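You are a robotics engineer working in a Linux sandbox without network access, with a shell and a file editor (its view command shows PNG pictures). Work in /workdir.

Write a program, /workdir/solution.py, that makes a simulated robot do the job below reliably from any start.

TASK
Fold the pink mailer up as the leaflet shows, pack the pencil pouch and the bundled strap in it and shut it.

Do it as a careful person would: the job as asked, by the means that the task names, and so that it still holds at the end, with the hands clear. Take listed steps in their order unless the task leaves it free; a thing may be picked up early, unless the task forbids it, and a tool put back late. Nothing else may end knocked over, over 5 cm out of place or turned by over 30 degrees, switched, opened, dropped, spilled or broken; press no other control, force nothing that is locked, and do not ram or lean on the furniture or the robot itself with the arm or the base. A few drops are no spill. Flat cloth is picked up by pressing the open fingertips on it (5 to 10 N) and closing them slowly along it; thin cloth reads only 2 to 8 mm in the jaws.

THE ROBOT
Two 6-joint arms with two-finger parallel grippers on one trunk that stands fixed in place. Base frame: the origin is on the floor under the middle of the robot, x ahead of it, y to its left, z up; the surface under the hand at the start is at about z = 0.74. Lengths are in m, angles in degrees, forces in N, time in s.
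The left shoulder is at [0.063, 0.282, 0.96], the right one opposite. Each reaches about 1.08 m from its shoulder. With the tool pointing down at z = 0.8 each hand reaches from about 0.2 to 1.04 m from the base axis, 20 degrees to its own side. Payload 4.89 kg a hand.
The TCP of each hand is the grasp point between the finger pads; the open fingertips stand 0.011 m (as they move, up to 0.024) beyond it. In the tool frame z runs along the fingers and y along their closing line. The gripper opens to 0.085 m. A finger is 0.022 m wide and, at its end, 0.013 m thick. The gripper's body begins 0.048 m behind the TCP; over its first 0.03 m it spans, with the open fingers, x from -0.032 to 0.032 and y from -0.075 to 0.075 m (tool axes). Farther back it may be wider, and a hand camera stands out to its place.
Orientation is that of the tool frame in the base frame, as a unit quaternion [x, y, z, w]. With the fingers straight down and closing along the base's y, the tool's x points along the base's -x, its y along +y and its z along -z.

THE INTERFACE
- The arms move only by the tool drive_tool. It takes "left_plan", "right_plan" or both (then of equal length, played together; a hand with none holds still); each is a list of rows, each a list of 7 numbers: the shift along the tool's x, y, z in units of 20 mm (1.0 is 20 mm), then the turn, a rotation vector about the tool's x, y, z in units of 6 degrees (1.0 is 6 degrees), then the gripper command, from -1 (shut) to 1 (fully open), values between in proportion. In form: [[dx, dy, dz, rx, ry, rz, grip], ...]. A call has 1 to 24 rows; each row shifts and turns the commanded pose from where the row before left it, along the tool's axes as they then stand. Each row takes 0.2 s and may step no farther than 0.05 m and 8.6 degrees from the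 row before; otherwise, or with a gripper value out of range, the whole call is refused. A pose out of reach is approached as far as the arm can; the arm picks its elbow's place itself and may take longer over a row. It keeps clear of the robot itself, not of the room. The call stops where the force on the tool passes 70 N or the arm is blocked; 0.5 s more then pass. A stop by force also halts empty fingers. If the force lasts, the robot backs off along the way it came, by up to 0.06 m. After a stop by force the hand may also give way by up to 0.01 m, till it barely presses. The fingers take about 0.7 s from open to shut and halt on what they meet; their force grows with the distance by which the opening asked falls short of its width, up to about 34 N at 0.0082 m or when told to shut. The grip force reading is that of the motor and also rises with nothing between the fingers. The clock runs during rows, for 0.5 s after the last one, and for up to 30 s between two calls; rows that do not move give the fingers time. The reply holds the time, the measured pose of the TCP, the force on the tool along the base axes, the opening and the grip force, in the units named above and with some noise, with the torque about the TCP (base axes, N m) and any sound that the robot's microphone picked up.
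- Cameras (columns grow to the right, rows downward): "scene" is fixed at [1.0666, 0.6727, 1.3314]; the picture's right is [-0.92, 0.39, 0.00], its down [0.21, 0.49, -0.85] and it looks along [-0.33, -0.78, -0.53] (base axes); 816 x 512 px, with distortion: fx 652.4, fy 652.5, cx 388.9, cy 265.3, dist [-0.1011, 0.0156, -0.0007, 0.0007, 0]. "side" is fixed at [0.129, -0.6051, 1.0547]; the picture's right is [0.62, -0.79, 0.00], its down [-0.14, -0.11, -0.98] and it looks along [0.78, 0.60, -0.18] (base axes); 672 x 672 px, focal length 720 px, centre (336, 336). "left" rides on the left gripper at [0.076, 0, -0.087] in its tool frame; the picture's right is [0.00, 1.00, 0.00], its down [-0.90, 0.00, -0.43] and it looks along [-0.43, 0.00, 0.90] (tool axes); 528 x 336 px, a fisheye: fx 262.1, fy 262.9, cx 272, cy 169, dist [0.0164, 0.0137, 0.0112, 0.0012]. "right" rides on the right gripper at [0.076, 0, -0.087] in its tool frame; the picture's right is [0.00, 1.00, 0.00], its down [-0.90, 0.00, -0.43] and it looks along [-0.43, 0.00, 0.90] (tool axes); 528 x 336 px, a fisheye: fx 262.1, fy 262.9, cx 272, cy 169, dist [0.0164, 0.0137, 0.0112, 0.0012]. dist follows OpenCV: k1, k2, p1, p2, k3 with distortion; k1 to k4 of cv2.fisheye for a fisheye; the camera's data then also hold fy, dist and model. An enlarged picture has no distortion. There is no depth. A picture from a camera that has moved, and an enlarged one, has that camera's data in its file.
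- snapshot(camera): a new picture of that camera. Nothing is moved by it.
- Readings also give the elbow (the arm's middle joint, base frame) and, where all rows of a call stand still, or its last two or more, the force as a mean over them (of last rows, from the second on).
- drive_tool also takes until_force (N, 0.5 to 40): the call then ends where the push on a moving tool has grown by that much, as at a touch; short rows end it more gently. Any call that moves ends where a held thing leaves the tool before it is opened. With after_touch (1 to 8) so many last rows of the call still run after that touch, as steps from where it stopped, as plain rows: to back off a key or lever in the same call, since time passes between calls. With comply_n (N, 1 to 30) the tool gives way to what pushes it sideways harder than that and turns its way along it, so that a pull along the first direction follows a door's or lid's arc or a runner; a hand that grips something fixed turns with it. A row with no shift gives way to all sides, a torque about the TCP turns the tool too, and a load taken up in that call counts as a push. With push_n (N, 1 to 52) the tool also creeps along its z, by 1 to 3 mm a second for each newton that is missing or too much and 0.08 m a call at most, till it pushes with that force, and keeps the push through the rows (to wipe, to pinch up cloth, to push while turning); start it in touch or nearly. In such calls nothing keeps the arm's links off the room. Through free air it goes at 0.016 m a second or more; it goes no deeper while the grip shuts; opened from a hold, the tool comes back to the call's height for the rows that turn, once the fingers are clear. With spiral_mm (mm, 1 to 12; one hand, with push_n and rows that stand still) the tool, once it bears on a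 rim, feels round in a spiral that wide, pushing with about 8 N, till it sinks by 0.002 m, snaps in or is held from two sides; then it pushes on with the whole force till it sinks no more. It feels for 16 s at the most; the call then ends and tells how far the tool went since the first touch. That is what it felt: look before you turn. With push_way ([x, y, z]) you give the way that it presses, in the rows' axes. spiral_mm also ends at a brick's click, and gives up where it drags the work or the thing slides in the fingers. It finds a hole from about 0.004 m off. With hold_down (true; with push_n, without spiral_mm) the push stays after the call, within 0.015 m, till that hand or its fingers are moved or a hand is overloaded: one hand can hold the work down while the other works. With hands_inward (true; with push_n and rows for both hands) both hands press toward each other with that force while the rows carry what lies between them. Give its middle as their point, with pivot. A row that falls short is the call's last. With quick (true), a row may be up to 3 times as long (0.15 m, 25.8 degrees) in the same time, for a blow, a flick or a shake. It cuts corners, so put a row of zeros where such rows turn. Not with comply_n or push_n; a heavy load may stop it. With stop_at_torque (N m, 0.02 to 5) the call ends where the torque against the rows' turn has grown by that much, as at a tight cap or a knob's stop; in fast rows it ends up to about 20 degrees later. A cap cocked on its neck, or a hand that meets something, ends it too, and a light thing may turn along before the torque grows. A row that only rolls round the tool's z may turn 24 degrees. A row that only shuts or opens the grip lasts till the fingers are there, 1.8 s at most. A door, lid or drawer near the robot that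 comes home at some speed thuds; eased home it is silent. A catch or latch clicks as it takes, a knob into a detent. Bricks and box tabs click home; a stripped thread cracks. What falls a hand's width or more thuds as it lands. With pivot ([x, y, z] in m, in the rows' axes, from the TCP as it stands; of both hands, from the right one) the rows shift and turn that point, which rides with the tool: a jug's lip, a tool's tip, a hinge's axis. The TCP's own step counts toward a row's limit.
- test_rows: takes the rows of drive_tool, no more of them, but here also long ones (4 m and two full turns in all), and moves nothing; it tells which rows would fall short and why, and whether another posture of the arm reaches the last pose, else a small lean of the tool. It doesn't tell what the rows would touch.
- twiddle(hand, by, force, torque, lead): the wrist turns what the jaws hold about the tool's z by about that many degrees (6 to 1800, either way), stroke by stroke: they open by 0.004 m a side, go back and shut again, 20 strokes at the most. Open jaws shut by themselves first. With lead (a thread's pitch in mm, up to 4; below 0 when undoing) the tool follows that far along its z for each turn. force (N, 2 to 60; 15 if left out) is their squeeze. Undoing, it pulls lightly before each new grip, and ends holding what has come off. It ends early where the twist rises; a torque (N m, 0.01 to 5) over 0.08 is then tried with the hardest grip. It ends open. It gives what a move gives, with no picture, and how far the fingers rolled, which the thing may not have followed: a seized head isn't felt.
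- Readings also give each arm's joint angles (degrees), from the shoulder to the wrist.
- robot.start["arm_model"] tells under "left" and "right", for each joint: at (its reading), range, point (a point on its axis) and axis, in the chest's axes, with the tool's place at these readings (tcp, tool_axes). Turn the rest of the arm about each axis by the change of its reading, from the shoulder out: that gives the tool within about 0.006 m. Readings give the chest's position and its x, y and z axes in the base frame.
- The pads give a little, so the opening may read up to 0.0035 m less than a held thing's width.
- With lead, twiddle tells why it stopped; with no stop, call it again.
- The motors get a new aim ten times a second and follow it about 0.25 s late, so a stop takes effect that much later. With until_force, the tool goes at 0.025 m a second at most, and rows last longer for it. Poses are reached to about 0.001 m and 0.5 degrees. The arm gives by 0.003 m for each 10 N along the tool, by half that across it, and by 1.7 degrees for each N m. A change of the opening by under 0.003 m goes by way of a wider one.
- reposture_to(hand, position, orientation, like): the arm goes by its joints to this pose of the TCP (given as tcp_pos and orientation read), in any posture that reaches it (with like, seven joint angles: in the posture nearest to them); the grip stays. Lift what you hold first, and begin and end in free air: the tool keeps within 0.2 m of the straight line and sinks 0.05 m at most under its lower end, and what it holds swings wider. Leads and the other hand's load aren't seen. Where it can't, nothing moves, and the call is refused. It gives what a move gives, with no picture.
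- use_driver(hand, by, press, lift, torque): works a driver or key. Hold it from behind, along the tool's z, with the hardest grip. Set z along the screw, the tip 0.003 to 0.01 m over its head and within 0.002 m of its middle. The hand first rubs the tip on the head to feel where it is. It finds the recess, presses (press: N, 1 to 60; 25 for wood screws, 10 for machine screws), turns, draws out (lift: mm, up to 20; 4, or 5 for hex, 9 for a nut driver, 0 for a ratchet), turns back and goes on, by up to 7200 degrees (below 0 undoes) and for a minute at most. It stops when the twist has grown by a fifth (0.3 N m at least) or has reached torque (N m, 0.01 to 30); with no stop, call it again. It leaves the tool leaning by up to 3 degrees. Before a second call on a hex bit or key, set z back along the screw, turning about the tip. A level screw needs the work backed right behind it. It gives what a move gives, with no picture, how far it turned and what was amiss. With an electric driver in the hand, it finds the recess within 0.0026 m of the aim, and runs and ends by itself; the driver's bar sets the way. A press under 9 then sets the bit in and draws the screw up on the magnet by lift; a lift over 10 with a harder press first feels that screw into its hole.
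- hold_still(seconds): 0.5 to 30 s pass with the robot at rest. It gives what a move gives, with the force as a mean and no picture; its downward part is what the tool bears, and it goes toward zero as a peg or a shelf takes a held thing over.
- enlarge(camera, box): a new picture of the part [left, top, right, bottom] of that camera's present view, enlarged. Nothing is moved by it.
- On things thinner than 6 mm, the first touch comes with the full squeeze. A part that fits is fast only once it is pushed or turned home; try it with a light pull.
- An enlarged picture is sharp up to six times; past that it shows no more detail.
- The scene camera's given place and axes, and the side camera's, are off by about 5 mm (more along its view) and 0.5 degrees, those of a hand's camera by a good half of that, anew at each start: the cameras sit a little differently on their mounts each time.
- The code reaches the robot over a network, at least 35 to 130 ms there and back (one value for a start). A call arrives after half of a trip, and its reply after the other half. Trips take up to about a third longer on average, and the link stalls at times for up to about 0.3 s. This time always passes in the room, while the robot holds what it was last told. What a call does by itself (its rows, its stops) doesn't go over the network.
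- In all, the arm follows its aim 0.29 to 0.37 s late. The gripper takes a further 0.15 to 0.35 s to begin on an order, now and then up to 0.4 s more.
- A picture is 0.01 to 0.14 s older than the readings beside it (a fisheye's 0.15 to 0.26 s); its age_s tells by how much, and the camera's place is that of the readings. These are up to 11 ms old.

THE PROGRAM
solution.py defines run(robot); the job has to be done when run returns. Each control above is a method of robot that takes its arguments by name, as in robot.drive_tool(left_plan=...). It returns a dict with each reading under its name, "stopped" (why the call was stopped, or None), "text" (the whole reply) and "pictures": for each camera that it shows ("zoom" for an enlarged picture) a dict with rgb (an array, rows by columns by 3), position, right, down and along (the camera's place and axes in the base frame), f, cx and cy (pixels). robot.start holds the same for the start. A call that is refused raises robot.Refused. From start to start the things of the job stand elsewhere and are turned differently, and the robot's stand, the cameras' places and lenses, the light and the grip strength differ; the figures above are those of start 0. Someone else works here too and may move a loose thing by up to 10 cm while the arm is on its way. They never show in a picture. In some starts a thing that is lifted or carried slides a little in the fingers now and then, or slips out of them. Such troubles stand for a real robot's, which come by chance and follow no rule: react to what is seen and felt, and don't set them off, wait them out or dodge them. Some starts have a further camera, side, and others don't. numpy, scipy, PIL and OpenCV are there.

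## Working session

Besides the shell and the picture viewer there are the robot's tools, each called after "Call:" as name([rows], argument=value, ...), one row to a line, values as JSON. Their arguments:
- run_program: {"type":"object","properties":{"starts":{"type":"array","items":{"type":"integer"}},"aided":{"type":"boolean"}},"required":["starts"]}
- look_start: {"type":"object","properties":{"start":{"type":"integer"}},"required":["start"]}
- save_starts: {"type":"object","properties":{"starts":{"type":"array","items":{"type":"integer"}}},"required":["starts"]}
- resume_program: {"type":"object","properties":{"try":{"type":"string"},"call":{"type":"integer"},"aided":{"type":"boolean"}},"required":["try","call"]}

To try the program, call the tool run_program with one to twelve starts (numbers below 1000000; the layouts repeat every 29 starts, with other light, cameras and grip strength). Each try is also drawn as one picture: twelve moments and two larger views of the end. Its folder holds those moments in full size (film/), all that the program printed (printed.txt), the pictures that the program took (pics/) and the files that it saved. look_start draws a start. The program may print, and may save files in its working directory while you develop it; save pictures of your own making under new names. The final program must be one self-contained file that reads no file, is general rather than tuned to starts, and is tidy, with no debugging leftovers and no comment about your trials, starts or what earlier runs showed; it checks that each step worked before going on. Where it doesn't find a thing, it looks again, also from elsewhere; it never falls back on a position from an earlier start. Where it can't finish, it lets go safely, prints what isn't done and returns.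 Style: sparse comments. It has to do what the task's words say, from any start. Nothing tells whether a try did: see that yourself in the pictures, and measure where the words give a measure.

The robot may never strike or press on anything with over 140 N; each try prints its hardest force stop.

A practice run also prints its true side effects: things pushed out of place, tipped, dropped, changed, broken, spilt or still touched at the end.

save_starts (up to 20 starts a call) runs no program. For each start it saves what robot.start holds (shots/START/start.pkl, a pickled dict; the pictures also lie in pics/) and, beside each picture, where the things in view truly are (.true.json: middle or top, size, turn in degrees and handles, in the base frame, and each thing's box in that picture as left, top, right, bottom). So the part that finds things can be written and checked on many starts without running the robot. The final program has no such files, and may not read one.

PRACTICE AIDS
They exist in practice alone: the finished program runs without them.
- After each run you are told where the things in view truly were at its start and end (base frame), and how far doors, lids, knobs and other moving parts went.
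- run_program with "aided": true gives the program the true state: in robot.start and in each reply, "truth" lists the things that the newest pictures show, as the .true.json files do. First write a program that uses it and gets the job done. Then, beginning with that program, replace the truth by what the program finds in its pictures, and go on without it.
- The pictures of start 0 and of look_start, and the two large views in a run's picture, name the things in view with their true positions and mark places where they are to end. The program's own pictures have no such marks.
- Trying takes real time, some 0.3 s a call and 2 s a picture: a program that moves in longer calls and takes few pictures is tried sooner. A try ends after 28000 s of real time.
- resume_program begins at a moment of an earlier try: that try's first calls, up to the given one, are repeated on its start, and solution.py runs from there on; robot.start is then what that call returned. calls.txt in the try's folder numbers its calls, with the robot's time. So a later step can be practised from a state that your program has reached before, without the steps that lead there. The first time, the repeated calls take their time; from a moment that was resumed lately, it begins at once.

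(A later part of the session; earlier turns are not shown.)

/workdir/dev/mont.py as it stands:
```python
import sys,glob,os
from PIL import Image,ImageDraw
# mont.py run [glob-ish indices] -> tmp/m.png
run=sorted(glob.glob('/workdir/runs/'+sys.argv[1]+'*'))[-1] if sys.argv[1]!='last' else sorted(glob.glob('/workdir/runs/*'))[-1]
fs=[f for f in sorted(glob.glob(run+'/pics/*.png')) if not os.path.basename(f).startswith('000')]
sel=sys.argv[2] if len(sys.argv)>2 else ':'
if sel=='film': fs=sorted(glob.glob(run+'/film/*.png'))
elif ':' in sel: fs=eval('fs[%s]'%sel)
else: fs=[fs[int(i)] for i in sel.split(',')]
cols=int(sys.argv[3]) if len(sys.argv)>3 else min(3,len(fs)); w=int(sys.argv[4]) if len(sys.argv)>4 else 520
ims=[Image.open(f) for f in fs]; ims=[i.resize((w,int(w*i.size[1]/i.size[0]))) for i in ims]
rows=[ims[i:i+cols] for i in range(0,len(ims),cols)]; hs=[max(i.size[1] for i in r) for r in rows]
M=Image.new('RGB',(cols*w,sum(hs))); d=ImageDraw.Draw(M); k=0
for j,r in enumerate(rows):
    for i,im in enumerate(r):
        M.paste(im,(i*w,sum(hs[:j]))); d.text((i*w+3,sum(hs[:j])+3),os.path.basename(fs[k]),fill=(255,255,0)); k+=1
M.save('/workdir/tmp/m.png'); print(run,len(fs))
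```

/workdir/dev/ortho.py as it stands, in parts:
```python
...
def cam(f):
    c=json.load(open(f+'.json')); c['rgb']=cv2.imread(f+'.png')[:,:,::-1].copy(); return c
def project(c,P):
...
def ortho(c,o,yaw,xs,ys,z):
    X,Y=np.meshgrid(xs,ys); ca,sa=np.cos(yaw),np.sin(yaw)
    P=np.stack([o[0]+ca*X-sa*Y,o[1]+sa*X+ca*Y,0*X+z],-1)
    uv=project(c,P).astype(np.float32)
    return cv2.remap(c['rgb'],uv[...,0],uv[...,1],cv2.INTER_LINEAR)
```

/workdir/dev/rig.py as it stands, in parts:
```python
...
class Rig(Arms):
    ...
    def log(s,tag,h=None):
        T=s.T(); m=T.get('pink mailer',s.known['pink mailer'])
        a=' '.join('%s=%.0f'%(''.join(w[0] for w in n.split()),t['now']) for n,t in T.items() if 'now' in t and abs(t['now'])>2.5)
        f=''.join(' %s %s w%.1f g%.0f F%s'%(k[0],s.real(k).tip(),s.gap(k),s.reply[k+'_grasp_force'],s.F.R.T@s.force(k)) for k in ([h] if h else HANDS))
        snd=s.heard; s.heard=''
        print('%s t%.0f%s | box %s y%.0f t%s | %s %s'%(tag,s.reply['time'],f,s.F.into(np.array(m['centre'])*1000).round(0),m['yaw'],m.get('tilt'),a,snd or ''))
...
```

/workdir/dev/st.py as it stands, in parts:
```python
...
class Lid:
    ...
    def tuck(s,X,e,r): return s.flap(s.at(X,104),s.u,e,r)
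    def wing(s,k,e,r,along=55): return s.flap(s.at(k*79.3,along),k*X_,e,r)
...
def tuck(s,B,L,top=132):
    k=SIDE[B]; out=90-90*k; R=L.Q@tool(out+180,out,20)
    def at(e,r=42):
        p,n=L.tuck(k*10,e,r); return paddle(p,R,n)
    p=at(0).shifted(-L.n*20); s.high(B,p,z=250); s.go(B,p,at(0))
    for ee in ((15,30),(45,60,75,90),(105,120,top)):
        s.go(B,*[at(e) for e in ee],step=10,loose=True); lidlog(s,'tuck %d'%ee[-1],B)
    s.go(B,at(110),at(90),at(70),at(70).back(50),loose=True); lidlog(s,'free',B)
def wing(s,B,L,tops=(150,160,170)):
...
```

Call:
resume_program(try="054_start3", call=176, aided=true)

```text
start 3: the program ran to its end; ended at 403 s after 17 calls; force stops 0; side effects: none; picture: runs/057_start3/film.png
truly, at the start (base frame, m): pink mailer middle [0.749, 0.101, 0.741], turned -94.0 degrees; pencil pouch middle [0.968, 0.3, 0.749], turned -123.0 degrees; pink mailer inside top [0.753, 0.101, 0.743], turned -94.0 degrees; bundled strap middle [0.779, -0.179, 0.748], turned -32.0 degrees; pink mailer left front ear middle [0.674, 0.217, 0.741], turned to -0.0 degrees (shut 90.0, open 0.0); pivot pin middle [0.715, -0.27, 0.763], turned -90.0 degrees; pink mailer right inner wall middle [0.737, -0.084, 0.741], turned to 0.0 degrees (shut 90.0, open 0.0); pink mailer right front ear middle [0.66, -0.005, 0.741], turned to -0.0 degrees (shut 90.0, open 0.0); pink mailer right wall top middle [0.739, -0.052, 0.741], turned to 0.0 degrees (shut 90.0, open 0.0); pink mailer left inner wall middle [0.76, 0.286, 0.741], turned to 0.0 degrees (shut 90.0, open 0.0); ball grip middle [0.715, -0.355, 0.758], turned -90.0 degrees; pink mailer left wall top middle [0.758, 0.254, 0.741], turned to 0.0 degrees (shut 90.0, open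 0.0); return spring middle [0.785, -0.27, 0.755], turned -90.0 degrees; pink mailer left outer wall middle [0.756, 0.221, 0.741], turned to -0.0 degrees (shut 90.0, open 0.0); pink mailer right outer wall middle [0.741, -0.019, 0.741], turned to -0.0 degrees (shut 90.0, open 0.0); pink mailer front wall middle [0.666, 0.106, 0.741], turned to 0.0 degrees (shut 90.0, open 0.0)
truly, at the end (base frame, m): pink mailer middle [0.669, 0.052, 0.741], turned -91.0 degrees; pencil pouch middle [0.968, 0.3, 0.749], turned -123.0 degrees; pink mailer inside top [0.673, 0.052, 0.743], turned -91.0 degrees; bundled strap middle [0.779, -0.179, 0.748], turned -32.0 degrees; pink mailer lid middle [0.669, 0.052, 0.798], turned to 91.2 degrees (shut 90.0, open 0.0); pink mailer left wall top middle [0.671, 0.14, 0.801], turned to 77.6 degrees (shut 90.0, open 0.0); pink mailer front wall middle [0.612, 0.053, 0.771], turned to 83.2 degrees (shut 90.0, open 0.0); pink mailer tuck flap middle [0.618, 0.053, 0.77], turned to 88.2 degrees (shut 90.0, open 0.0); pink mailer left front ear middle [0.637, 0.141, 0.772], turned to 89.4 degrees (shut 90.0, open 0.0); pink mailer left lid wing middle [0.671, 0.131, 0.777], turned to 92.0 degrees (shut 90.0, open 0.0); pink mailer left inner wall middle [0.67, 0.136, 0.773], turned to 101.6 degrees (shut 90.0, open 0.0); pink mailer left outer wall middle [0.671, 0.143, 0.771], turned to 89.7 degrees (shut 90.0, open 0.0); pink mailer right wall top middle [0.668, -0.035, 0.801], turned to 83.4 degrees (shut 90.0, open 0.0); pink mailer right front ear middle [0.634, -0.035, 0.772], turned to 89.4 degrees (shut 90.0, open 0.0); pink mailer back wall middle [0.722, 0.052, 0.771], turned to 91.3 degrees (shut 90.0, open 0.0); pink mailer right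 lid wing middle [0.668, -0.027, 0.777], turned to 89.5 degrees (shut 90.0, open 0.0)
truly, parts that move: pink mailer left front ear turns from 90 (shut) to 0 (open) degrees: -0 at the start, -0 to 89.4 on the way, 89.4 at the end; pink mailer right inner wall turns from 90 (shut) to 0 (open) degrees: 0 at the start, 0 to 95.8 on the way, 95.8 at the end; pink mailer right front ear turns from 90 (shut) to 0 (open) degrees: -0 at the start, -0 to 89.8 on the way, 89.4 at the end; pink mailer right wall top turns from 90 (shut) to 0 (open) degrees: 0 at the start, 0 to 84.6 on the way, 83.4 at the end; pink mailer left inner wall turns from 90 (shut) to 0 (open) degrees: 0 at the start, 0 to 101.9 on the way, 101.6 at the end; pink mailer left wall top turns from 90 (shut) to 0 (open) degrees: 0 at the start, 0 to 77.6 on the way, 77.6 at the end; pink mailer left outer wall turns from 90 (shut) to 0 (open) degrees: -0 at the start, -0 to 89.7 on the way, 89.7 at the end; pink mailer right outer wall turns from 90 (shut) to 0 (open) degrees: -0 at the start, -0 to 90.3 on the way, 89.6 at the end
start t363 l [-144.2   35.7  137.3] w0.0 g19 F[ 0.5  0.1 -0.1] r [ 87.5 -16.5  41. ] w9.6 g24 F[ 1.4 -1.  10.1] | box [0. 0. 2.] y-91 t0 | rfe=90 rwt=85 riw=96 row=90 rlw=90 llw=92 fw=89 lwt=77 bw=86 low=90 liw=102 
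caught [-0.6  0.4  1.1] box [ 0. -1.] -0.1 t0 bw=86 fw=89 l=3 tf=104 llw=92 rlw=90 
122 [0.5 0.7 4.5] box [ 0. -1.] -0.1 t0 bw=91 fw=89 l=24 tf=112 llw=92 rlw=90 
alone [-0.6  0.2  3.1] box [ 0. -1.] 0.0 t0 bw=91 fw=89 l=25 tf=113 llw=92 rlw=90 
142 [-0.5 -1.5  5.4] box [0. 0.] -0.1 t0 bw=91 fw=89 l=46 tf=113 llw=92 rlw=90 
in [-0.3 -1.   3.3] box [0.9 5. ] -0.1 t0 bw=91 fw=89 l=64 tf=104 llw=92 rlw=90 
open [1.6 0.5 2.7] box [-1. -0.] -0.1 t0 bw=91 fw=83 l=66 tf=99 llw=92 rlw=90 
175 [-0.6  0.7  2.9] box [0. 0.] -0.1 t0 bw=91 fw=83 l=82 tf=95 llw=92 rlw=90 
180 [ 0.  -1.1  2.3] box [0. 0.] -0.1 t0 bw=91 fw=83 l=88 tf=91 llw=92 rlw=90 
185 [-0.5 -0.7  5.2] box [0. 0.] -0.1 t0 bw=91 fw=83 l=91 tf=88 llw=92 rlw=90 
up [ 0.3 -0.2  0. ] box [0. 0.] -0.1 t0 bw=91 fw=83 l=91 tf=88 llw=92 rlw=90 
10s [ 0.1 -0.1  0. ] box [0. 0.] -0.1 t0 bw=91 fw=83 l=91 tf=88 llw=92 rlw=90
```

```bash
cd /workdir; python dev/mont.py last -1 1 816
```

```text
/workdir/runs/057_start3 1
```

View /workdir/tmp/m.png

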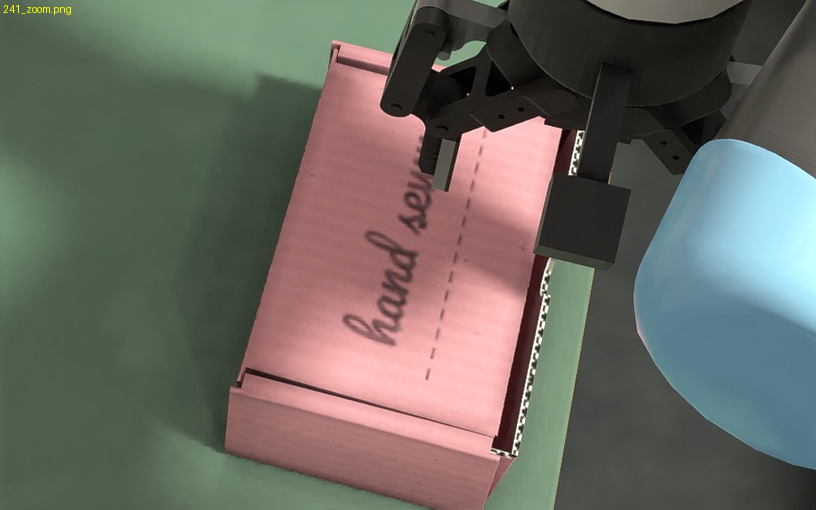

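```bash
cd /workdir; cat dev/ortho.py; ls shots/3 shots/3/pics; python - <<'E'
import json,glob,numpy as np
for s in range(20):
    T={}
    for f in glob.glob(f'/workdir/shots/{s}/pics/*.true.json')+glob.glob(f'/workdir/shots/{s}/*.true.json'):
        d=json.load(open(f)); d=d if isinstance(d,list) else d.get('things',d)
        for t in d: T[t['name']]=t
    g=lambda n:'(%4.0f,%4.0f,%4.0f)'%(*(1000*np.array(T[n]['centre'][:2])),T[n].get('yaw',0)) if n in T else '-'
    print(s,g('pink mailer'),g('pencil pouch'),g('bundled strap'),'z%.4f'%T['pink mailer']['centre'][2])
print([ (n,np.round(t.get('centre',t.get('top',[0])),3).tolist()) for n,t in T.items() if 'mailer' not in n])
E
```

```text
import json,numpy as np,cv2
def cam(f):
    c=json.load(open(f+'.json')); c['rgb']=cv2.imread(f+'.png')[:,:,::-1].copy(); return c
def project(c,P):
    d=np.asarray(P,float)-c['position']
    x,y,z=d@np.array(c['right']),d@np.array(c['down']),d@np.array(c['along'])
    k=c.get('dist')
    if c.get('model')=='fisheye':
        r=np.hypot(x,y)+1e-12; t=np.arctan2(r,z); s=t*(1+k[0]*t**2+k[1]*t**4+k[2]*t**6+k[3]*t**8)/r; a,b=x*s,y*s
    else:
        a,b=x/z,y/z
        if k is not None:
            r2=a*a+b*b; s=1+k[0]*r2+k[1]*r2**2+k[4]*r2**3
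            a,b=a*s+2*k[2]*a*b+k[3]*(r2+2*a*a),b*s+k[2]*(r2+2*b*b)+2*k[3]*a*b
    return np.stack([c['f']*a+c['cx'],c.get('fy',c['f'])*b+c['cy']],-1)
def ortho(c,o,yaw,xs,ys,z):
    X,Y=np.meshgrid(xs,ys); ca,sa=np.cos(yaw),np.sin(yaw)
    P=np.stack([o[0]+ca*X-sa*Y,o[1]+sa*X+ca*Y,0*X+z],-1)
    uv=project(c,P).astype(np.float32)
    return cv2.remap(c['rgb'],uv[...,0],uv[...,1],cv2.INTER_LINEAR)
shots/3:
pics
start.pkl

shots/3/pics:
000_left.json
000_left.png
000_left.true.json
000_right.json
000_right.png
000_right.true.json
000_scene.json
000_scene.png
000_scene.true.json
000_side.json
000_side.png
000_side.true.json
0 ( 734, -47,-104) ( 993,  95,  93) ( 948,-297,-100) z0.7410
1 ( 562, -38, -44) ( 570, 246,  22) ( 868, -76, -49) z0.7410
2 ( 642,-134, -98) ( 853, 101,   6) ( 890,-322, 102) z0.7410
3 ( 749, 101, -94) ( 968, 300,-123) ( 779,-179, -32) z0.7410
4 ( 708, 157, -88) ( 968, 320, -81) ( 988, -68,  99) z0.7410
5 ( 750,-110, -87) ( 907, 161,   5) ( 868,-297, 141) z0.7410
6 ( 696,  39,-106) ( 922, 199,-146) ( 818,-221,-139) z0.7410
7 ( 736,  52,-123) ( 969, 155,  41) ( 888,-235, 152) z0.7410
8 ( 716, -15, -83) ( 991, 156,  84) ( 885,-300, 175) z0.7410
9 ( 725,  25, -90) ( 868, 305, -35) ( 895,-174,  -8) z0.7410
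10 ( 638,-105, -21) ( 589, 250,  11) ( 905,-102,  78) z0.7410
11 ( 742, 163,-114) ( 961, 320,  58) ( 883,-152,   6) z0.7410
12 ( 718, 108,-111) ( 997, 234, -94) ( 916,-169, -32) z0.7410
13 ( 700, -94,-110) ( 934,  52, -22) ( 832,-370, 101) z0.7410
14 ( 594, -61, -59) ( 602, 240, 114) ( 925, -64, 174) z0.7410
15 ( 742, 117,-106) ( 942, 230,   6) ( 922,-205, 170) z0.7410
16 ( 673, -91, -14) ( 600, 253, -33) ( 945, -77,-134) z0.7410
17 ( 708, -47,-108) ( 933, 109, 164) ( 946,-298, -48) z0.7410
18 ( 735,  80,-109) ( 958, 253,-120) ( 785,-168,  23) z0.7410
19 ( 693, -33, -78) ( 911, 207,  95) ( 860,-244,-111) z0.7410
[('pencil pouch', [0.911, 0.207, 0.749]), ('bundled strap', [0.86, -0.244, 0.748]), ('pivot pin', [0.715, -0.37, 0.763]), ('ball grip', [0.715, -0.455, 0.758])]
```

```bash
cd /workdir; python - <<'E'
import sys; sys.path.insert(0,'dev')
from ortho import *
ims=[]
for s in (0,1,2,4,5,7,10,11,13,14,16,18):
    c=cam(f'shots/{s}/pics/000_scene')
    xs=np.arange(.6,-.7,-.0035); ys=np.arange(1.25,.3,-.0035)
    im=ortho(c,(0,0),0,ys,xs,.74).transpose(1,0,2).copy()
    for x in np.arange(.4,1.21,.2):
        for y in np.arange(-.6,.61,.2): cv2.circle(im,(int((.6-y)/.0035),int((1.25-x)/.0035)),2,(255,255,0) if abs(y)>.01 else (0,0,255),-1)
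    cv2.putText(im,str(s),(5,20),0,.7,(255,255,255),2); ims.append(im)
cv2.imwrite('tmp/m.png',np.vstack([np.hstack(ims[i:i+4]) for i in range(0,12,4)])[:,:,::-1])
E
```

```text
(no output)
```

View /workdir/tmp/m.png

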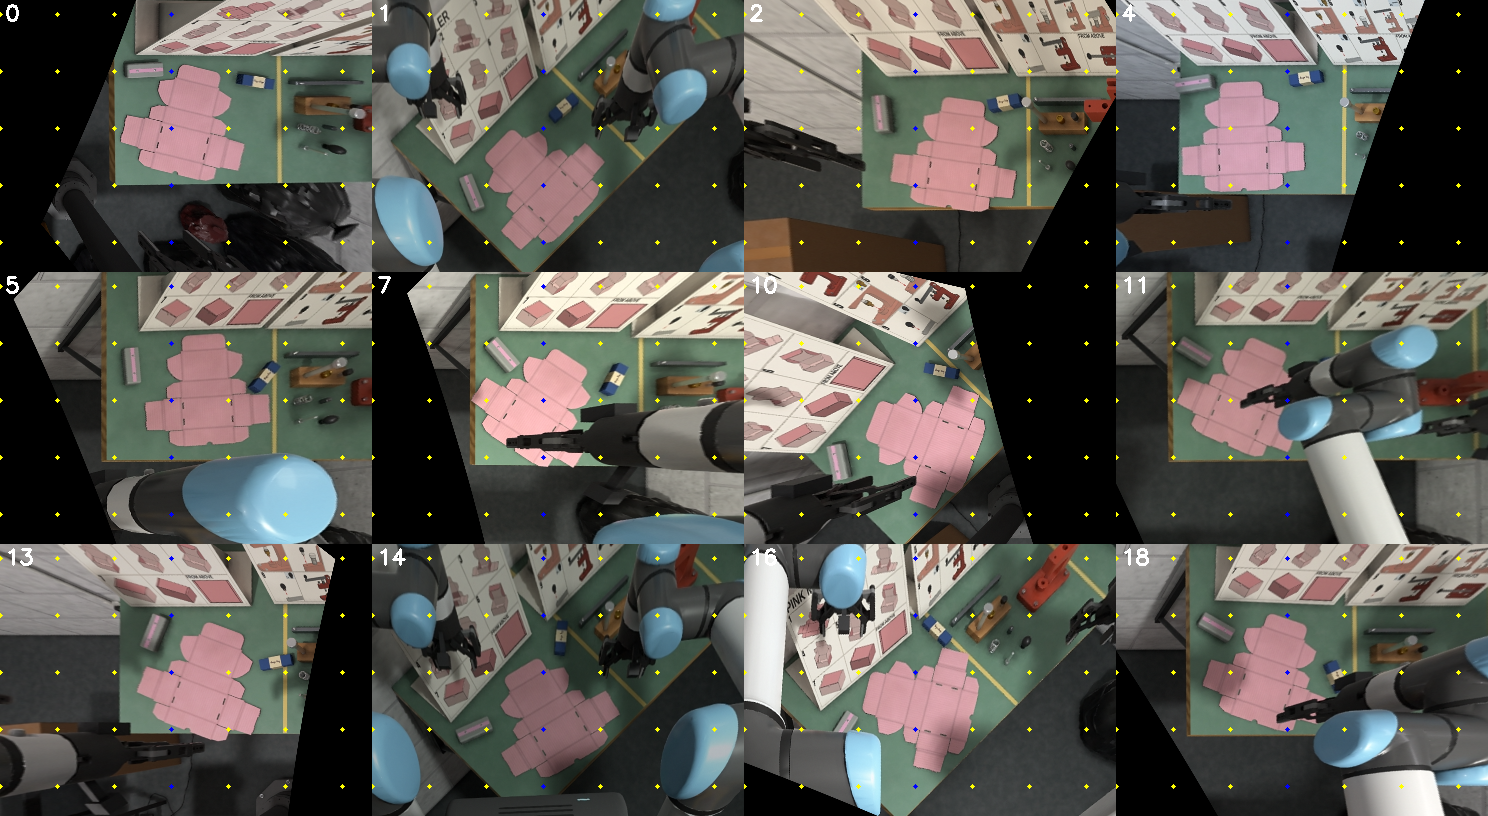

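```bash
cd /workdir; python - <<'E'
import json,glob,numpy as np
names={}
for s in range(20):
    T={}
    for f in glob.glob(f'/workdir/shots/{s}/pics/*.true.json'):
        d=json.load(open(f)); d=d if isinstance(d,list) else d.get('things',d)
        for t in d: T[t['name']]=t
    for n,t in T.items():
        if 'mailer' not in n: names.setdefault(n,[]).append((s,t))
    p=T.get('pivot pin'); print(s,p and (p['centre'],p['yaw']),end='; ')
print()
for n,l in names.items(): print(n,len(l),{k:v for k,v in l[0][1].items() if k not in('name','box')},l[0][0])
E
python - <<'E'
from PIL import Image
fs=['shots/0/pics/000_scene.png','shots/16/pics/000_scene.png','shots/0/pics/000_side.png','shots/16/pics/000_left.png']
import os
ims=[Image.open('/workdir/'+f) for f in fs]; ims=[i.resize((int(i.size[0]*420/i.size[1]),420)) for i in ims]
M=Image.new('RGB',(1340,840))
for k,i in enumerate(ims): M.paste(i,((k%2)*670,(k//2)*420))
M.save('/workdir/tmp/m.png')
E
```

```text
0 ([0.715, -0.47, 0.763], -90.0); 1 None; 2 ([0.665, -0.47, 0.763], -90.0); 3 ([0.715, -0.27, 0.763], -90.0); 4 ([0.715, -0.27, 0.763], -90.0); 5 ([0.715, -0.42, 0.763], -90.0); 6 ([0.715, -0.37, 0.763], -90.0); 7 None; 8 ([0.715, -0.42, 0.763], -90.0); 9 ([0.715, -0.27, 0.763], -90.0); 10 ([0.838, -0.322, 0.763], -45.0); 11 ([0.715, -0.27, 0.763], -90.0); 12 ([0.715, -0.32, 0.763], -90.0); 13 ([0.715, -0.47, 0.763], -90.0); 14 None; 15 ([0.715, -0.32, 0.763], -90.0); 16 ([0.838, -0.321, 0.763], -45.0); 17 ([0.715, -0.47, 0.763], -90.0); 18 ([0.715, -0.32, 0.763], -90.0); 19 ([0.715, -0.37, 0.763], -90.0); 
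pencil pouch 20 {'centre': [0.993, 0.095, 0.749], 'size': [0.125, 0.05, 0.018], 'yaw': 93.0, 'tilt': 0, 'foot_top_z': [0.74, 0.758]} 0
bundled strap 20 {'centre': [0.948, -0.297, 0.748], 'size': [0.11, 0.036, 0.016], 'yaw': -100.0, 'tilt': 0, 'foot_top_z': [0.74, 0.756]} 0
pivot pin 17 {'centre': [0.715, -0.47, 0.763], 'size': [0.016, 0.016, 0.046], 'yaw': -90.0, 'tilt': 0, 'foot_top_z': [0.74, 0.786]} 0
return spring 11 {'centre': [0.785, -0.47, 0.755], 'size': [0.025, 0.024, 0.03], 'yaw': -90.0, 'tilt': 0, 'foot_top_z': [0.74, 0.77]} 0
ball grip 11 {'centre': [0.715, -0.555, 0.758], 'size': [0.03, 0.03, 0.036], 'yaw': -90.0, 'tilt': 0, 'foot_top_z': [0.74, 0.776]} 0
press ram 8 {'centre': [0.865, -0.47, 0.791], 'size': [0.03, 0.03, 0.09], 'yaw': -90.0, 'tilt': 0, 'foot_top_z': [0.746, 0.836]} 0
leaflet 4 {'centre': [0.892, 0.229, 0.873], 'size': [0.42, 0.193, 0.265], 'yaw': -44.0, 'tilt': 0, 'foot_top_z': [0.74, 1.005]} 1
upper die 3 {'centre': [0.785, -0.505, 0.752], 'size': [0.015, 0.015, 0.024], 'yaw': -90.0, 'tilt': 0, 'foot_top_z': [0.74, 0.763]} 5
lower die 2 {'centre': [0.865, -0.478, 0.762], 'size': [0.022, 0.022, 0.023], 'yaw': -90.0, 'tilt': 0, 'foot_top_z': [0.751, 0.774]} 5
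die block 1 {'centre': [0.865, -0.526, 0.751], 'size': [0.156, 0.06, 0.022], 'yaw': -90.0, 'tilt': 0, 'foot_top_z': [0.74, 0.762]} 17
depth stop 1 {'centre': [0.865, -0.582, 0.771], 'size': [0.02, 0.02, 0.03], 'yaw': -90.0, 'tilt': 0, 'foot_top_z': [0.755, 0.786]} 17
```

View /workdir/tmp/m.png

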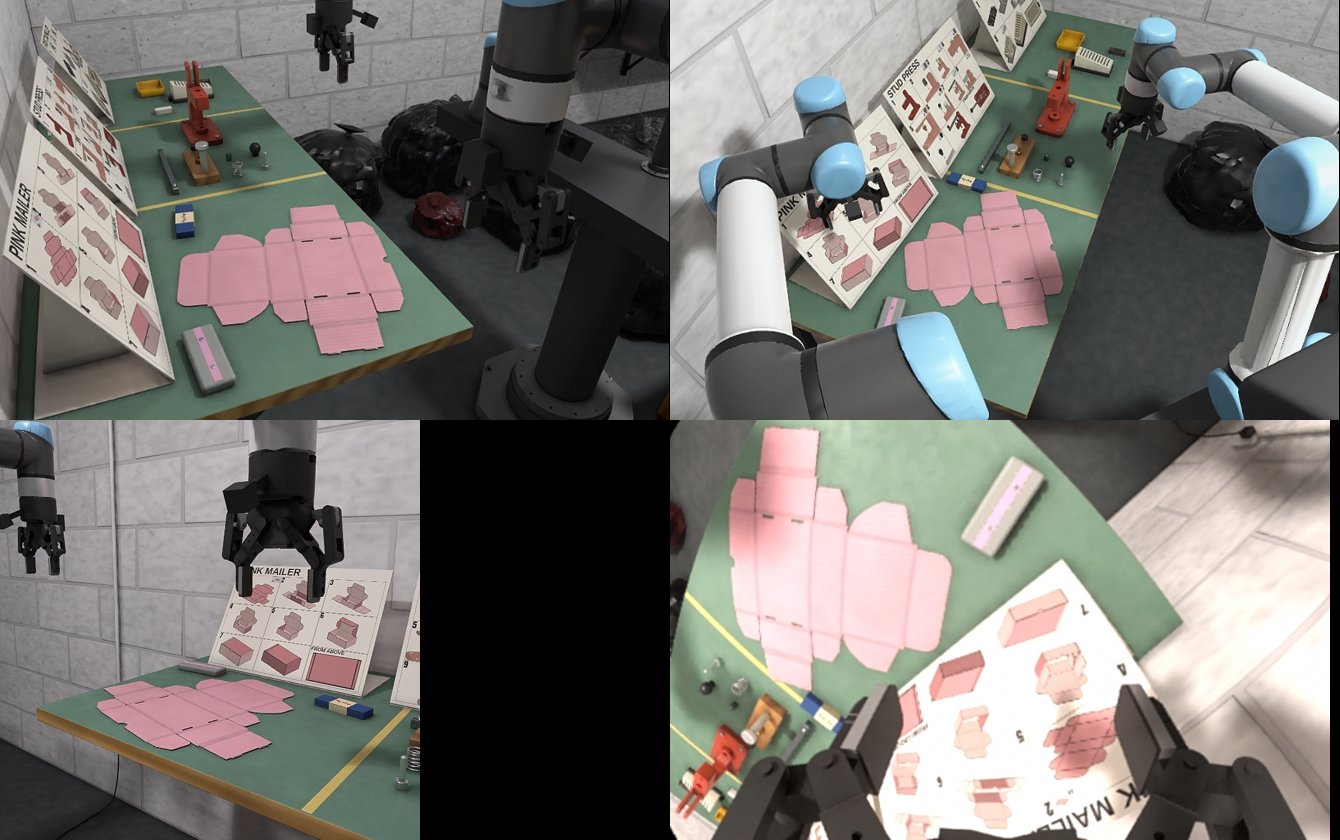

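```bash
cd /workdir
cat dev/kin.py; python - <<'E'
import pickle
s=pickle.load(open('/workdir/shots/3/start.pkl','rb')); print([k for k in s]); print({k:v for k,v in s['pictures']['left'].items() if k!='rgb'})
E
cat runs/057*/pics/*zoom.json | head -c 900
```

```text
import numpy as np,pickle
from scipy.spatial.transform import Rotation as Rot
from scipy.spatial import cKDTree
np.set_printoptions(precision=1,suppress=True,linewidth=160)
ST=pickle.load(open('/workdir/shots/0/start.pkl','rb'))
J=[0,1,3,4,5,6]
def unit(v): v=np.array(v,float); return v/np.linalg.norm(v)
def rot(ax,a): return Rot.from_rotvec(unit(ax)*np.radians(a)).as_matrix()
def rz(a): return rot([0,0,1],a)
def tool(cam_az,lean_az=0,lean=0):
    return rot([-np.sin(np.radians(lean_az)),np.cos(np.radians(lean_az)),0],lean)@rz(cam_az-180)@np.diag([-1.,1,-1])
def boxpts(lo,hi,d=7):
    g=[np.linspace(a,b,max(2,int(np.ceil((b-a)/d))+1)) for a,b in zip(lo,hi)]
    P=np.stack(np.meshgrid(*g,indexing='ij'),-1).reshape(-1,3)
    return P[np.any((P<=np.array(lo)+1e-6)|(P>=np.array(hi)-1e-6),1)]
def gripper(gap=0):
    h=gap/2; up=57-np.sqrt(57**2-(h-2)**2) if gap>4 else 0
    up=min(up*0.8,13)
    B={'pad':([-11,h,-37-up],[11,h+6.5,-up]),'fol':([-7.5,h,-43-up],[7.5,h+12.5,-6.5-up]),'lump':([-13,h,-58-up],[13,h+30,-43-up]),
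       'link':([-15,58,-119],[15,75,-59]),'drv':([-6,30,-119],[6,60,-100]),'in':([-19,2,-108],[19,h*0.6+18,-58]),'palm':([-15,0,-125],[15,35,-85])}
    out={}
    for k,(a,b) in B.items():
        P=boxpts(a,b); out[k]=np.vstack([P,P*[1,-1,1]])
    out['box']=boxpts([-55,-15,-144],[-32,15,-108]); out['cam']=np.vstack([boxpts([65,-15,-139],[96,15,-109]),boxpts([36,-6,-150],[66,6,-135])])
    t=np.linspace(0,2*np.pi,24,endpoint=False)
    out['cyl']=np.array([[38*np.cos(a),38*np.sin(a),z] for a in t for z in np.arange(-215,-124,10)])
    return out
class Arm:
    def __init__(s,h):
        m=ST['arm_model'][h]; s.h=h
        s.at=np.array(m['at'])[J]; s.rng=np.array(m['range'])[J]; s.pt=np.array(m['point'])[J]*1000+[0,0,960]
        s.ax=np.array([unit(m['axis'][j]) for j in J]); s.R0=Rot.from_matrix(np.array(m['tool_axes']).T).as_matrix()
        s.p0=np.array(m['tcp'])*1000+[0,0,960]+s.R0[:,2]*24; s.q=s.at.copy()
    def fk(s,q):
        R=np.eye(3); t=np.zeros(3); P=[];A=[]
        for i in range(6):
            p=R@s.pt[i]+t; a=R@s.ax[i]; P.append(p); A.append(a)
            Q=Rot.from_rotvec(a*np.radians(q[i]-s.at[i])).as_matrix(); R=Q@R; t=Q@(t-p)+p
        return R@s.p0+t,R@s.R0,np.array(P),np.array(A)
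    def step(s,q,p,R,n=12):
        for _ in range(n):
            c,C,P,A=s.fk(q); e=np.r_[p-c,200*Rot.from_matrix(R@C.T).as_rotvec()]
            if np.linalg.norm(e)<0.3: break
            Jm=np.vstack([np.cross(A,c-P).T,200*A.T])
            d=np.degrees(Jm.T@np.linalg.solve(Jm@Jm.T+25*np.eye(6),e)); d*=min(1,15/np.abs(d).max())
            q=np.clip(q+d,s.rng[:,0],s.rng[:,1])
        return q,np.linalg.norm(e)
    def go(s,p,R,q=None):
        q=s.q if q is None else q; c,C,_,_=s.fk(q); rv=Rot.from_matrix(C.T@R).as_rotvec()
        n=int(max(np.linalg.norm(p-c)/60,np.linalg.norm(rv)/0.3))+1
        for i in range(1,n+1): q,e=s.step(q,c+(p-c)*i/n,C@Rot.from_rotvec(rv*i/n).as_matrix(),4 if i<n else 25)
        s.q=q; return e
    def caps(s):
        c,C,P,A=s.fk(s.q); w2=P[4]; w3=P[5]; z=C[:,2]; a3=unit(w2-P[3]); a4=unit(w3-w2)
        return [(c-z*215,w3-z*55,42),(w3,w2-a4*55,42),(w2,P[3]-a3*55,44),(P[3],P[2],45),(P[2],P[2]+a3*190,60),(P[2]+a3*135,P[1],56)]
    def cloud(s,gap=0):
        c,C,_,_=s.fk(s.q); return {k:v@C.T+c for k,v in gripper(gap).items()}
def seg(a,b): return np.linspace(a,b,max(2,int(np.linalg.norm(b-a)/12)))
def body(arm,gap):
    L=[(k,v,0) for k,v in arm.cloud(gap).items()]
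    return L+[(n,seg(a,b),r) for n,(a,b,r) in zip(('w3','w2','w1','fore','elbow','upper'),arm.caps())]
def between(A,B,ga=0,gb=0):
    best=(1e9,); TB=[(k,cKDTree(v),r) for k,v,r in body(B,gb)]
    for k,v,r in body(A,ga):
        for k2,t,r2 in TB:
            d=t.query(v)[0].min()-r-r2
            if d<best[0]: best=(round(d),k,k2)
    return best
def panels(a):
    """a: dict of hinge angles; returns name -> points (box frame, mm)"""
    def poly(P):
        import cv2
        P=np.array(P,np.float32); lo,hi=P.min(0),P.max(0)
        G=[(x,y) for x in np.arange(lo[0],hi[0],5.) for y in np.arange(lo[1],hi[1],5.) if cv2.pointPolygonTest(P,(float(x),float(y)),False)>=0]
        E=np.vstack([np.linspace(P[i-1],P[i],int(np.linalg.norm(P[i]-P[i-1])/3)+2) for i in range(len(P))])
        Q=np.vstack([G,E]); return np.c_[Q,np.full(len(Q),1.5)]
    global _PC
    rect=lambda x0,x1,y0,y1:[(x0,y0),(x1,y0),(x1,y1),(x0,y1)]
    if '_PC' not in globals():
        ear=[(87.5,56),(131,56),(136,60),(136,94),(112,109),(87.5,110.5)]
        D={'fw':(None,(0,-54),(-1,0),rect(-87.5,87.5,-112.8,-54)),'bw':(None,(0,54),(1,0),rect(-87.5,87.5,54,113.6)),
           'lid':('bw',(0,113.6),(1,0),rect(-79.3,79.3,113.6,217.6)),'tuck':('lid',(0,217.6),(1,0),[(-74.5,217.6),(74.5,217.6),(74.5,256),(60,270),(-60,270),(-74.5,256)])}
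        for n,k in (('r',1),('l',-1)):
            m=lambda P,sy=1:[(k*x,sy*y) for x,y in P]
            D[n+'fe']=('fw',(k*87.5,0),(0,-k),m(ear,-1)); D[n+'be']=('bw',(k*87.5,0),(0,-k),m(ear))
            D[n+'w']=('lid',(k*79.3,0),(0,-k),m([(79.3,115.5),(92,119),(110,135),(128.5,160),(128.5,192.5),(79.3,210)]))
            D[n+'o']=(None,(k*90.7,0),(0,-k),m(rect(90.7,149.8,-55,55))); D[n+'t']=(n+'o',(k*149.8,0),(0,-k),m(rect(149.8,156.7,-51,51))); D[n+'i']=(n+'t',(k*156.7,0),(0,-k),m(rect(156.7,215,-50,50)))
        _PC={k:(v[0],np.array([*v[1],1.5]),np.array([*v[2],0.]),poly(v[3])) for k,v in D.items()}
    out={}
    for k,(par,p,ax,P) in _PC.items():
        j=k
        while j:
            par,p,ax,_=_PC[j]
            if a.get(j): P=(P-p)@rot(ax,a[j]).T+p
            j=par
        out[k]=P
    return out
class Scene:
    def __init__(s,x=670,y=0,yaw=-90):
        s.o=np.array([x,y,740.]); s.B=rz(yaw); s.arm={'l':Arm('left'),'r':Arm('right')}; s.gap={'l':0,'r':0}
    def put(s,h,p,R,gap=0):
        s.gap[h]=gap; e=s.arm[h].go(s.o+s.B@np.array(p,float),s.B@R); return e
    def card(s,h,a,skip=('pad',)):
        res=[]; cl={k:(v-s.o)@s.B for k,v in s.arm[h].cloud(s.gap[h]).items() if k not in skip}
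        for n,P in panels(a).items():
            if P[:,2].max()<2: continue
            t=cKDTree(P); d,k=min((t.query(v)[0].min()-1.5,k) for k,v in cl.items()); res.append((round(d),k,n))
        low=min((round(((v-s.o)[:,2]).min()-r),k) for k,v,r in body(s.arm[h],s.gap[h]) if k not in('pad','fol'))
        return sorted(res)[:2],low
    def show(s,tag,a,**hands):
        out=tag
        for h,v in hands.items():
            e=s.put(h,*v); out+=' | %s %s q%s %s'%(h,'FAIL%.0f'%e if e>1 else 'ok',np.round(s.arm[h].q).astype(int),s.card(h,a))
        print(out,'| gap',between(s.arm['l'],s.arm['r'],s.gap['l'],s.gap['r']))
['stopped', 'text', 'time', 'left_tcp_pos', 'left_orientation', 'left_wrist_force', 'left_torque', 'left_opening', 'left_grasp_force', 'left_joint angles', 'left_elbow', 'right_tcp_pos', 'right_orientation', 'right_wrist_force', 'right_torque', 'right_opening', 'right_grasp_force', 'right_joint angles', 'right_elbow', 'chest position', 'chest axes', 'pictures', 'arm_model']
{'position': array([0.4544, 0.321 , 1.0823]), 'right': array([-6.e-04,  1.e+00,  4.e-04]), 'down': array([9.025e-01, 3.000e-04, 4.307e-01]), 'along': array([ 4.307e-01,  7.000e-04, -9.025e-01]), 'f': 262.1, 'cx': 272.0, 'cy': 169.0, 'fy': 262.9, 'dist': array([0.0164, 0.0137, 0.0112, 0.0012]), 'model': 'fisheye', 'age_s': 0.232}
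{"position": [0.6616, 0.5352, 1.5689], "right": [-0.9638, -0.2667, 0.0], "down": [-0.2195, 0.7934, -0.5678], "along": [0.1514, -0.5472, -0.8232], "f": 2104.0, "cx": 126.7, "cy": 109.6, "age_s": 0.022}
```

```bash
cd /workdir; cat > dev/shots.py <<'E'
import json,glob,pickle,numpy as np
def start(s): return pickle.load(open(f'/workdir/shots/{s}/start.pkl','rb'))
def truth(s):
    T={}
    for f in glob.glob(f'/workdir/shots/{s}/pics/*.true.json'):
        d=json.load(open(f)); d=d if isinstance(d,list) else d.get('things',d)
        for t in d: T[t['name']]=t
    return T
E
python - <<'E'
import sys; sys.path.insert(0,'/workdir/dev')
from shots import *; from ortho import *
np.set_printoptions(precision=2,suppress=True,linewidth=200)
for s in range(20):
    S,T=start(s),truth(s); out=[]
    for cam_ in ('left','right'):
        c=S['pictures'][cam_]
        def col(name,pts,z):
            t=T[name]; a=np.radians(t['yaw']); R=np.array([[np.cos(a),-np.sin(a)],[np.sin(a),np.cos(a)]])
            P=np.c_[np.array(t['centre'][:2])+np.array(pts)/1000@R.T,[z]*len(pts)]
            uv=project(c,P).round().astype(int); ok=(uv[:,0]>0)&(uv[:,0]<528)&(uv[:,1]>0)&(uv[:,1]<215)
            if ok.sum()<len(pts)/2: return '       -       '
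            v=np.median(c['rgb'][uv[ok,1],uv[ok,0]],0)+4.; return '%5.2f %5.2f %3d'%(np.log(v[0]/v[1]),np.log(v[2]/v[1]),v[1])
        g=[(x,y) for x in(-60,-30,0,30,60) for y in (0,30,80,140,180)]
        o=[col('pink mailer',g,.743),col('pink mailer',[(x,y) for x in (-150,-170,150,170) for y in (80,100,125)],.74),col('pencil pouch',[(x,y) for x in(-40,-20,0,20,40) for y in(-15,15)],.758),col('pencil pouch',[(x,0) for x in range(-40,41,10)],.758),col('bundled strap',[(x,y) for x in(-45,-40,40,45) for y in(-8,0,8)],.756),col('bundled strap',[(x,y) for x in(-12,0,12) for y in(-8,8)],.756)]
        if '-  ' not in o[0]: print('%2d'%s,cam_[0],' | '.join(o))
E
```

```text
 0 l  0.22  0.08 181 | -0.22 -0.10 151 |        -        |        -        |        -        |        -       
 1 l  0.30  0.01 191 | -0.17 -0.19 154 |  0.01 -0.08 179 |  0.30  0.10 186 |        -        |        -       
 1 r  0.30  0.00 175 | -0.19 -0.20 140 |  0.02 -0.09 159 |  0.28  0.09 173 |        -        |        -       
 2 l  0.30  0.03 150 | -0.24 -0.18 119 | -0.02 -0.06 136 |  0.29  0.13 145 |        -        |  0.07 -0.20 180
 4 l  0.14  0.06 215 | -0.23 -0.09 175 |        -        |        -        |        -        |        -       
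 6 l  0.15  0.04 216 | -0.21 -0.11 177 |        -        |        -        |  0.04 -0.25 140 |        -       
 7 l  0.17 -0.06 217 | -0.08 -0.23 182 |        -        |        -        |        -        |        -       
 8 r  0.00  0.00 259 | -0.28 -0.13 183 |        -        |        -        |        -        |        -       
 9 r  0.21  0.01 180 | -0.23 -0.19 125 |        -        |        -        |        -        |        -       
10 l  0.20  0.09 196 | -0.21 -0.08 163 | -0.03  0.01 186 |  0.20  0.18 197 |        -        |        -       
10 r  0.22  0.06 192 | -0.22 -0.13 160 |        -        |        -        |        -        |        -       
11 l  0.24  0.02 189 | -0.25 -0.18 155 |        -        |        -        | -0.34  0.39  83 |  0.04 -0.19 224
13 l  0.16 -0.01 205 | -0.14 -0.18 169 |        -        |        -        | -0.21  0.34  98 |  0.05 -0.13 213
14 l  0.20  0.00 212 | -0.21 -0.19 169 | -0.02 -0.08 205 |  0.17  0.11 218 |        -        |        -       
14 r  0.24  0.03 196 | -0.28 -0.17 164 |        -        |        -        |        -        |        -       
15 r  0.32  0.06 145 | -0.21 -0.13 147 |        -        |        -        |        -        |        -       
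16 l  0.12  0.02 229 | -0.13 -0.16 197 |  0.04 -0.07 218 |  0.11  0.10 231 |        -        |        -       
16 r  0.25  0.03 201 | -0.17 -0.16 167 |        -        |        -        |        -        |        -       
17 r  0.22  0.05 200 | -0.25 -0.13 163 |        -        |        -        |        -        |        -       
18 r  0.23  0.08 193 | -0.27 -0.11 158 |        -        |        -        | -0.37  0.47  96 |  0.00 -0.12 242
```

```bash
cd /workdir; python - <<'E'
import sys; sys.path.insert(0,'/workdir/dev')
from shots import *; from ortho import *
np.set_printoptions(precision=1,suppress=True,linewidth=200)
acc={}
for s in range(20):
    T=truth(s); m=T['pink mailer']
    try: d=np.array(T['pink mailer right outer wall']['pivot'])-T['pink mailer left outer wall']['pivot']
    except KeyError: continue
    a=np.arctan2(d[1],d[0]); R=np.array([[np.cos(a),-np.sin(a),0],[np.sin(a),np.cos(a),0],[0,0,1]]); o=np.array([*m['centre'][:2],.74])
    for n,t in T.items():
        if 'mailer' in n and 'centre' in t: acc.setdefault(n[12:],[]).append(np.r_[1000*(np.array(t['centre'])-o)@R,1000*(np.array(t.get('pivot',o))-o)@R,1000*np.array(t.get('size',[0,0,0]))])
for n,v in acc.items():
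    if 'left' not in n: print('%-18s'%n,len(v),np.mean(v,0))
print(T['pink mailer lid'] if 'pink mailer lid' in T else T['pink mailer front wall'])
E
python -c "
from PIL import Image
fs=['8/pics/000_right','7/pics/000_left','13/pics/000_left','2/pics/000_left']
M=Image.new('RGB',(1056,672))
for k,f in enumerate(fs): M.paste(Image.open('/workdir/shots/'+f+'.png'),((k%2)*528,(k//2)*336))
M.save('/workdir/tmp/m.png')"
```

```text
                   12 [  0.   0.   1.   0.   0.   0. 181. 108.   3.]
right inner wall   12 [185.7  -0.1   1.  156.7   0.1   1.    0.    0.    0. ]
right wall top     12 [153.4  -0.2   1.  149.8  -0.2   1.    0.    0.    0. ]
right outer wall   12 [120.5  -0.2   1.   90.9  -0.1   1.    0.    0.    0. ]
right front ear    11 [111.1 -82.3   1.   87.5 -84.3   1.    0.    0.    0. ]
front wall         11 [  0.2 -83.4   1.   -0.1 -53.9   1.    0.    0.    0. ]
right back ear     7 [111.2  82.1   1.   87.4  84.3   1.    0.    0.    0. ]
back wall          2 [ 0.2 83.7  1.   0.2 53.8  1.   0.   0.   0. ]
tuck flap          1 [ -0.1 243.5   1.   -0.8 217.5   1.    0.    0.    0. ]
{'name': 'pink mailer front wall', 'centre': [0.611, -0.051, 0.741], 'moves': 'turns', 'axis': [-0.21, 0.98, 0.0], 'pivot': [0.64, -0.045, 0.741], 'now': 0.0, 'shut_open': [90.0, 0.0], 'box': [84, 135, 168, 185]}
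```

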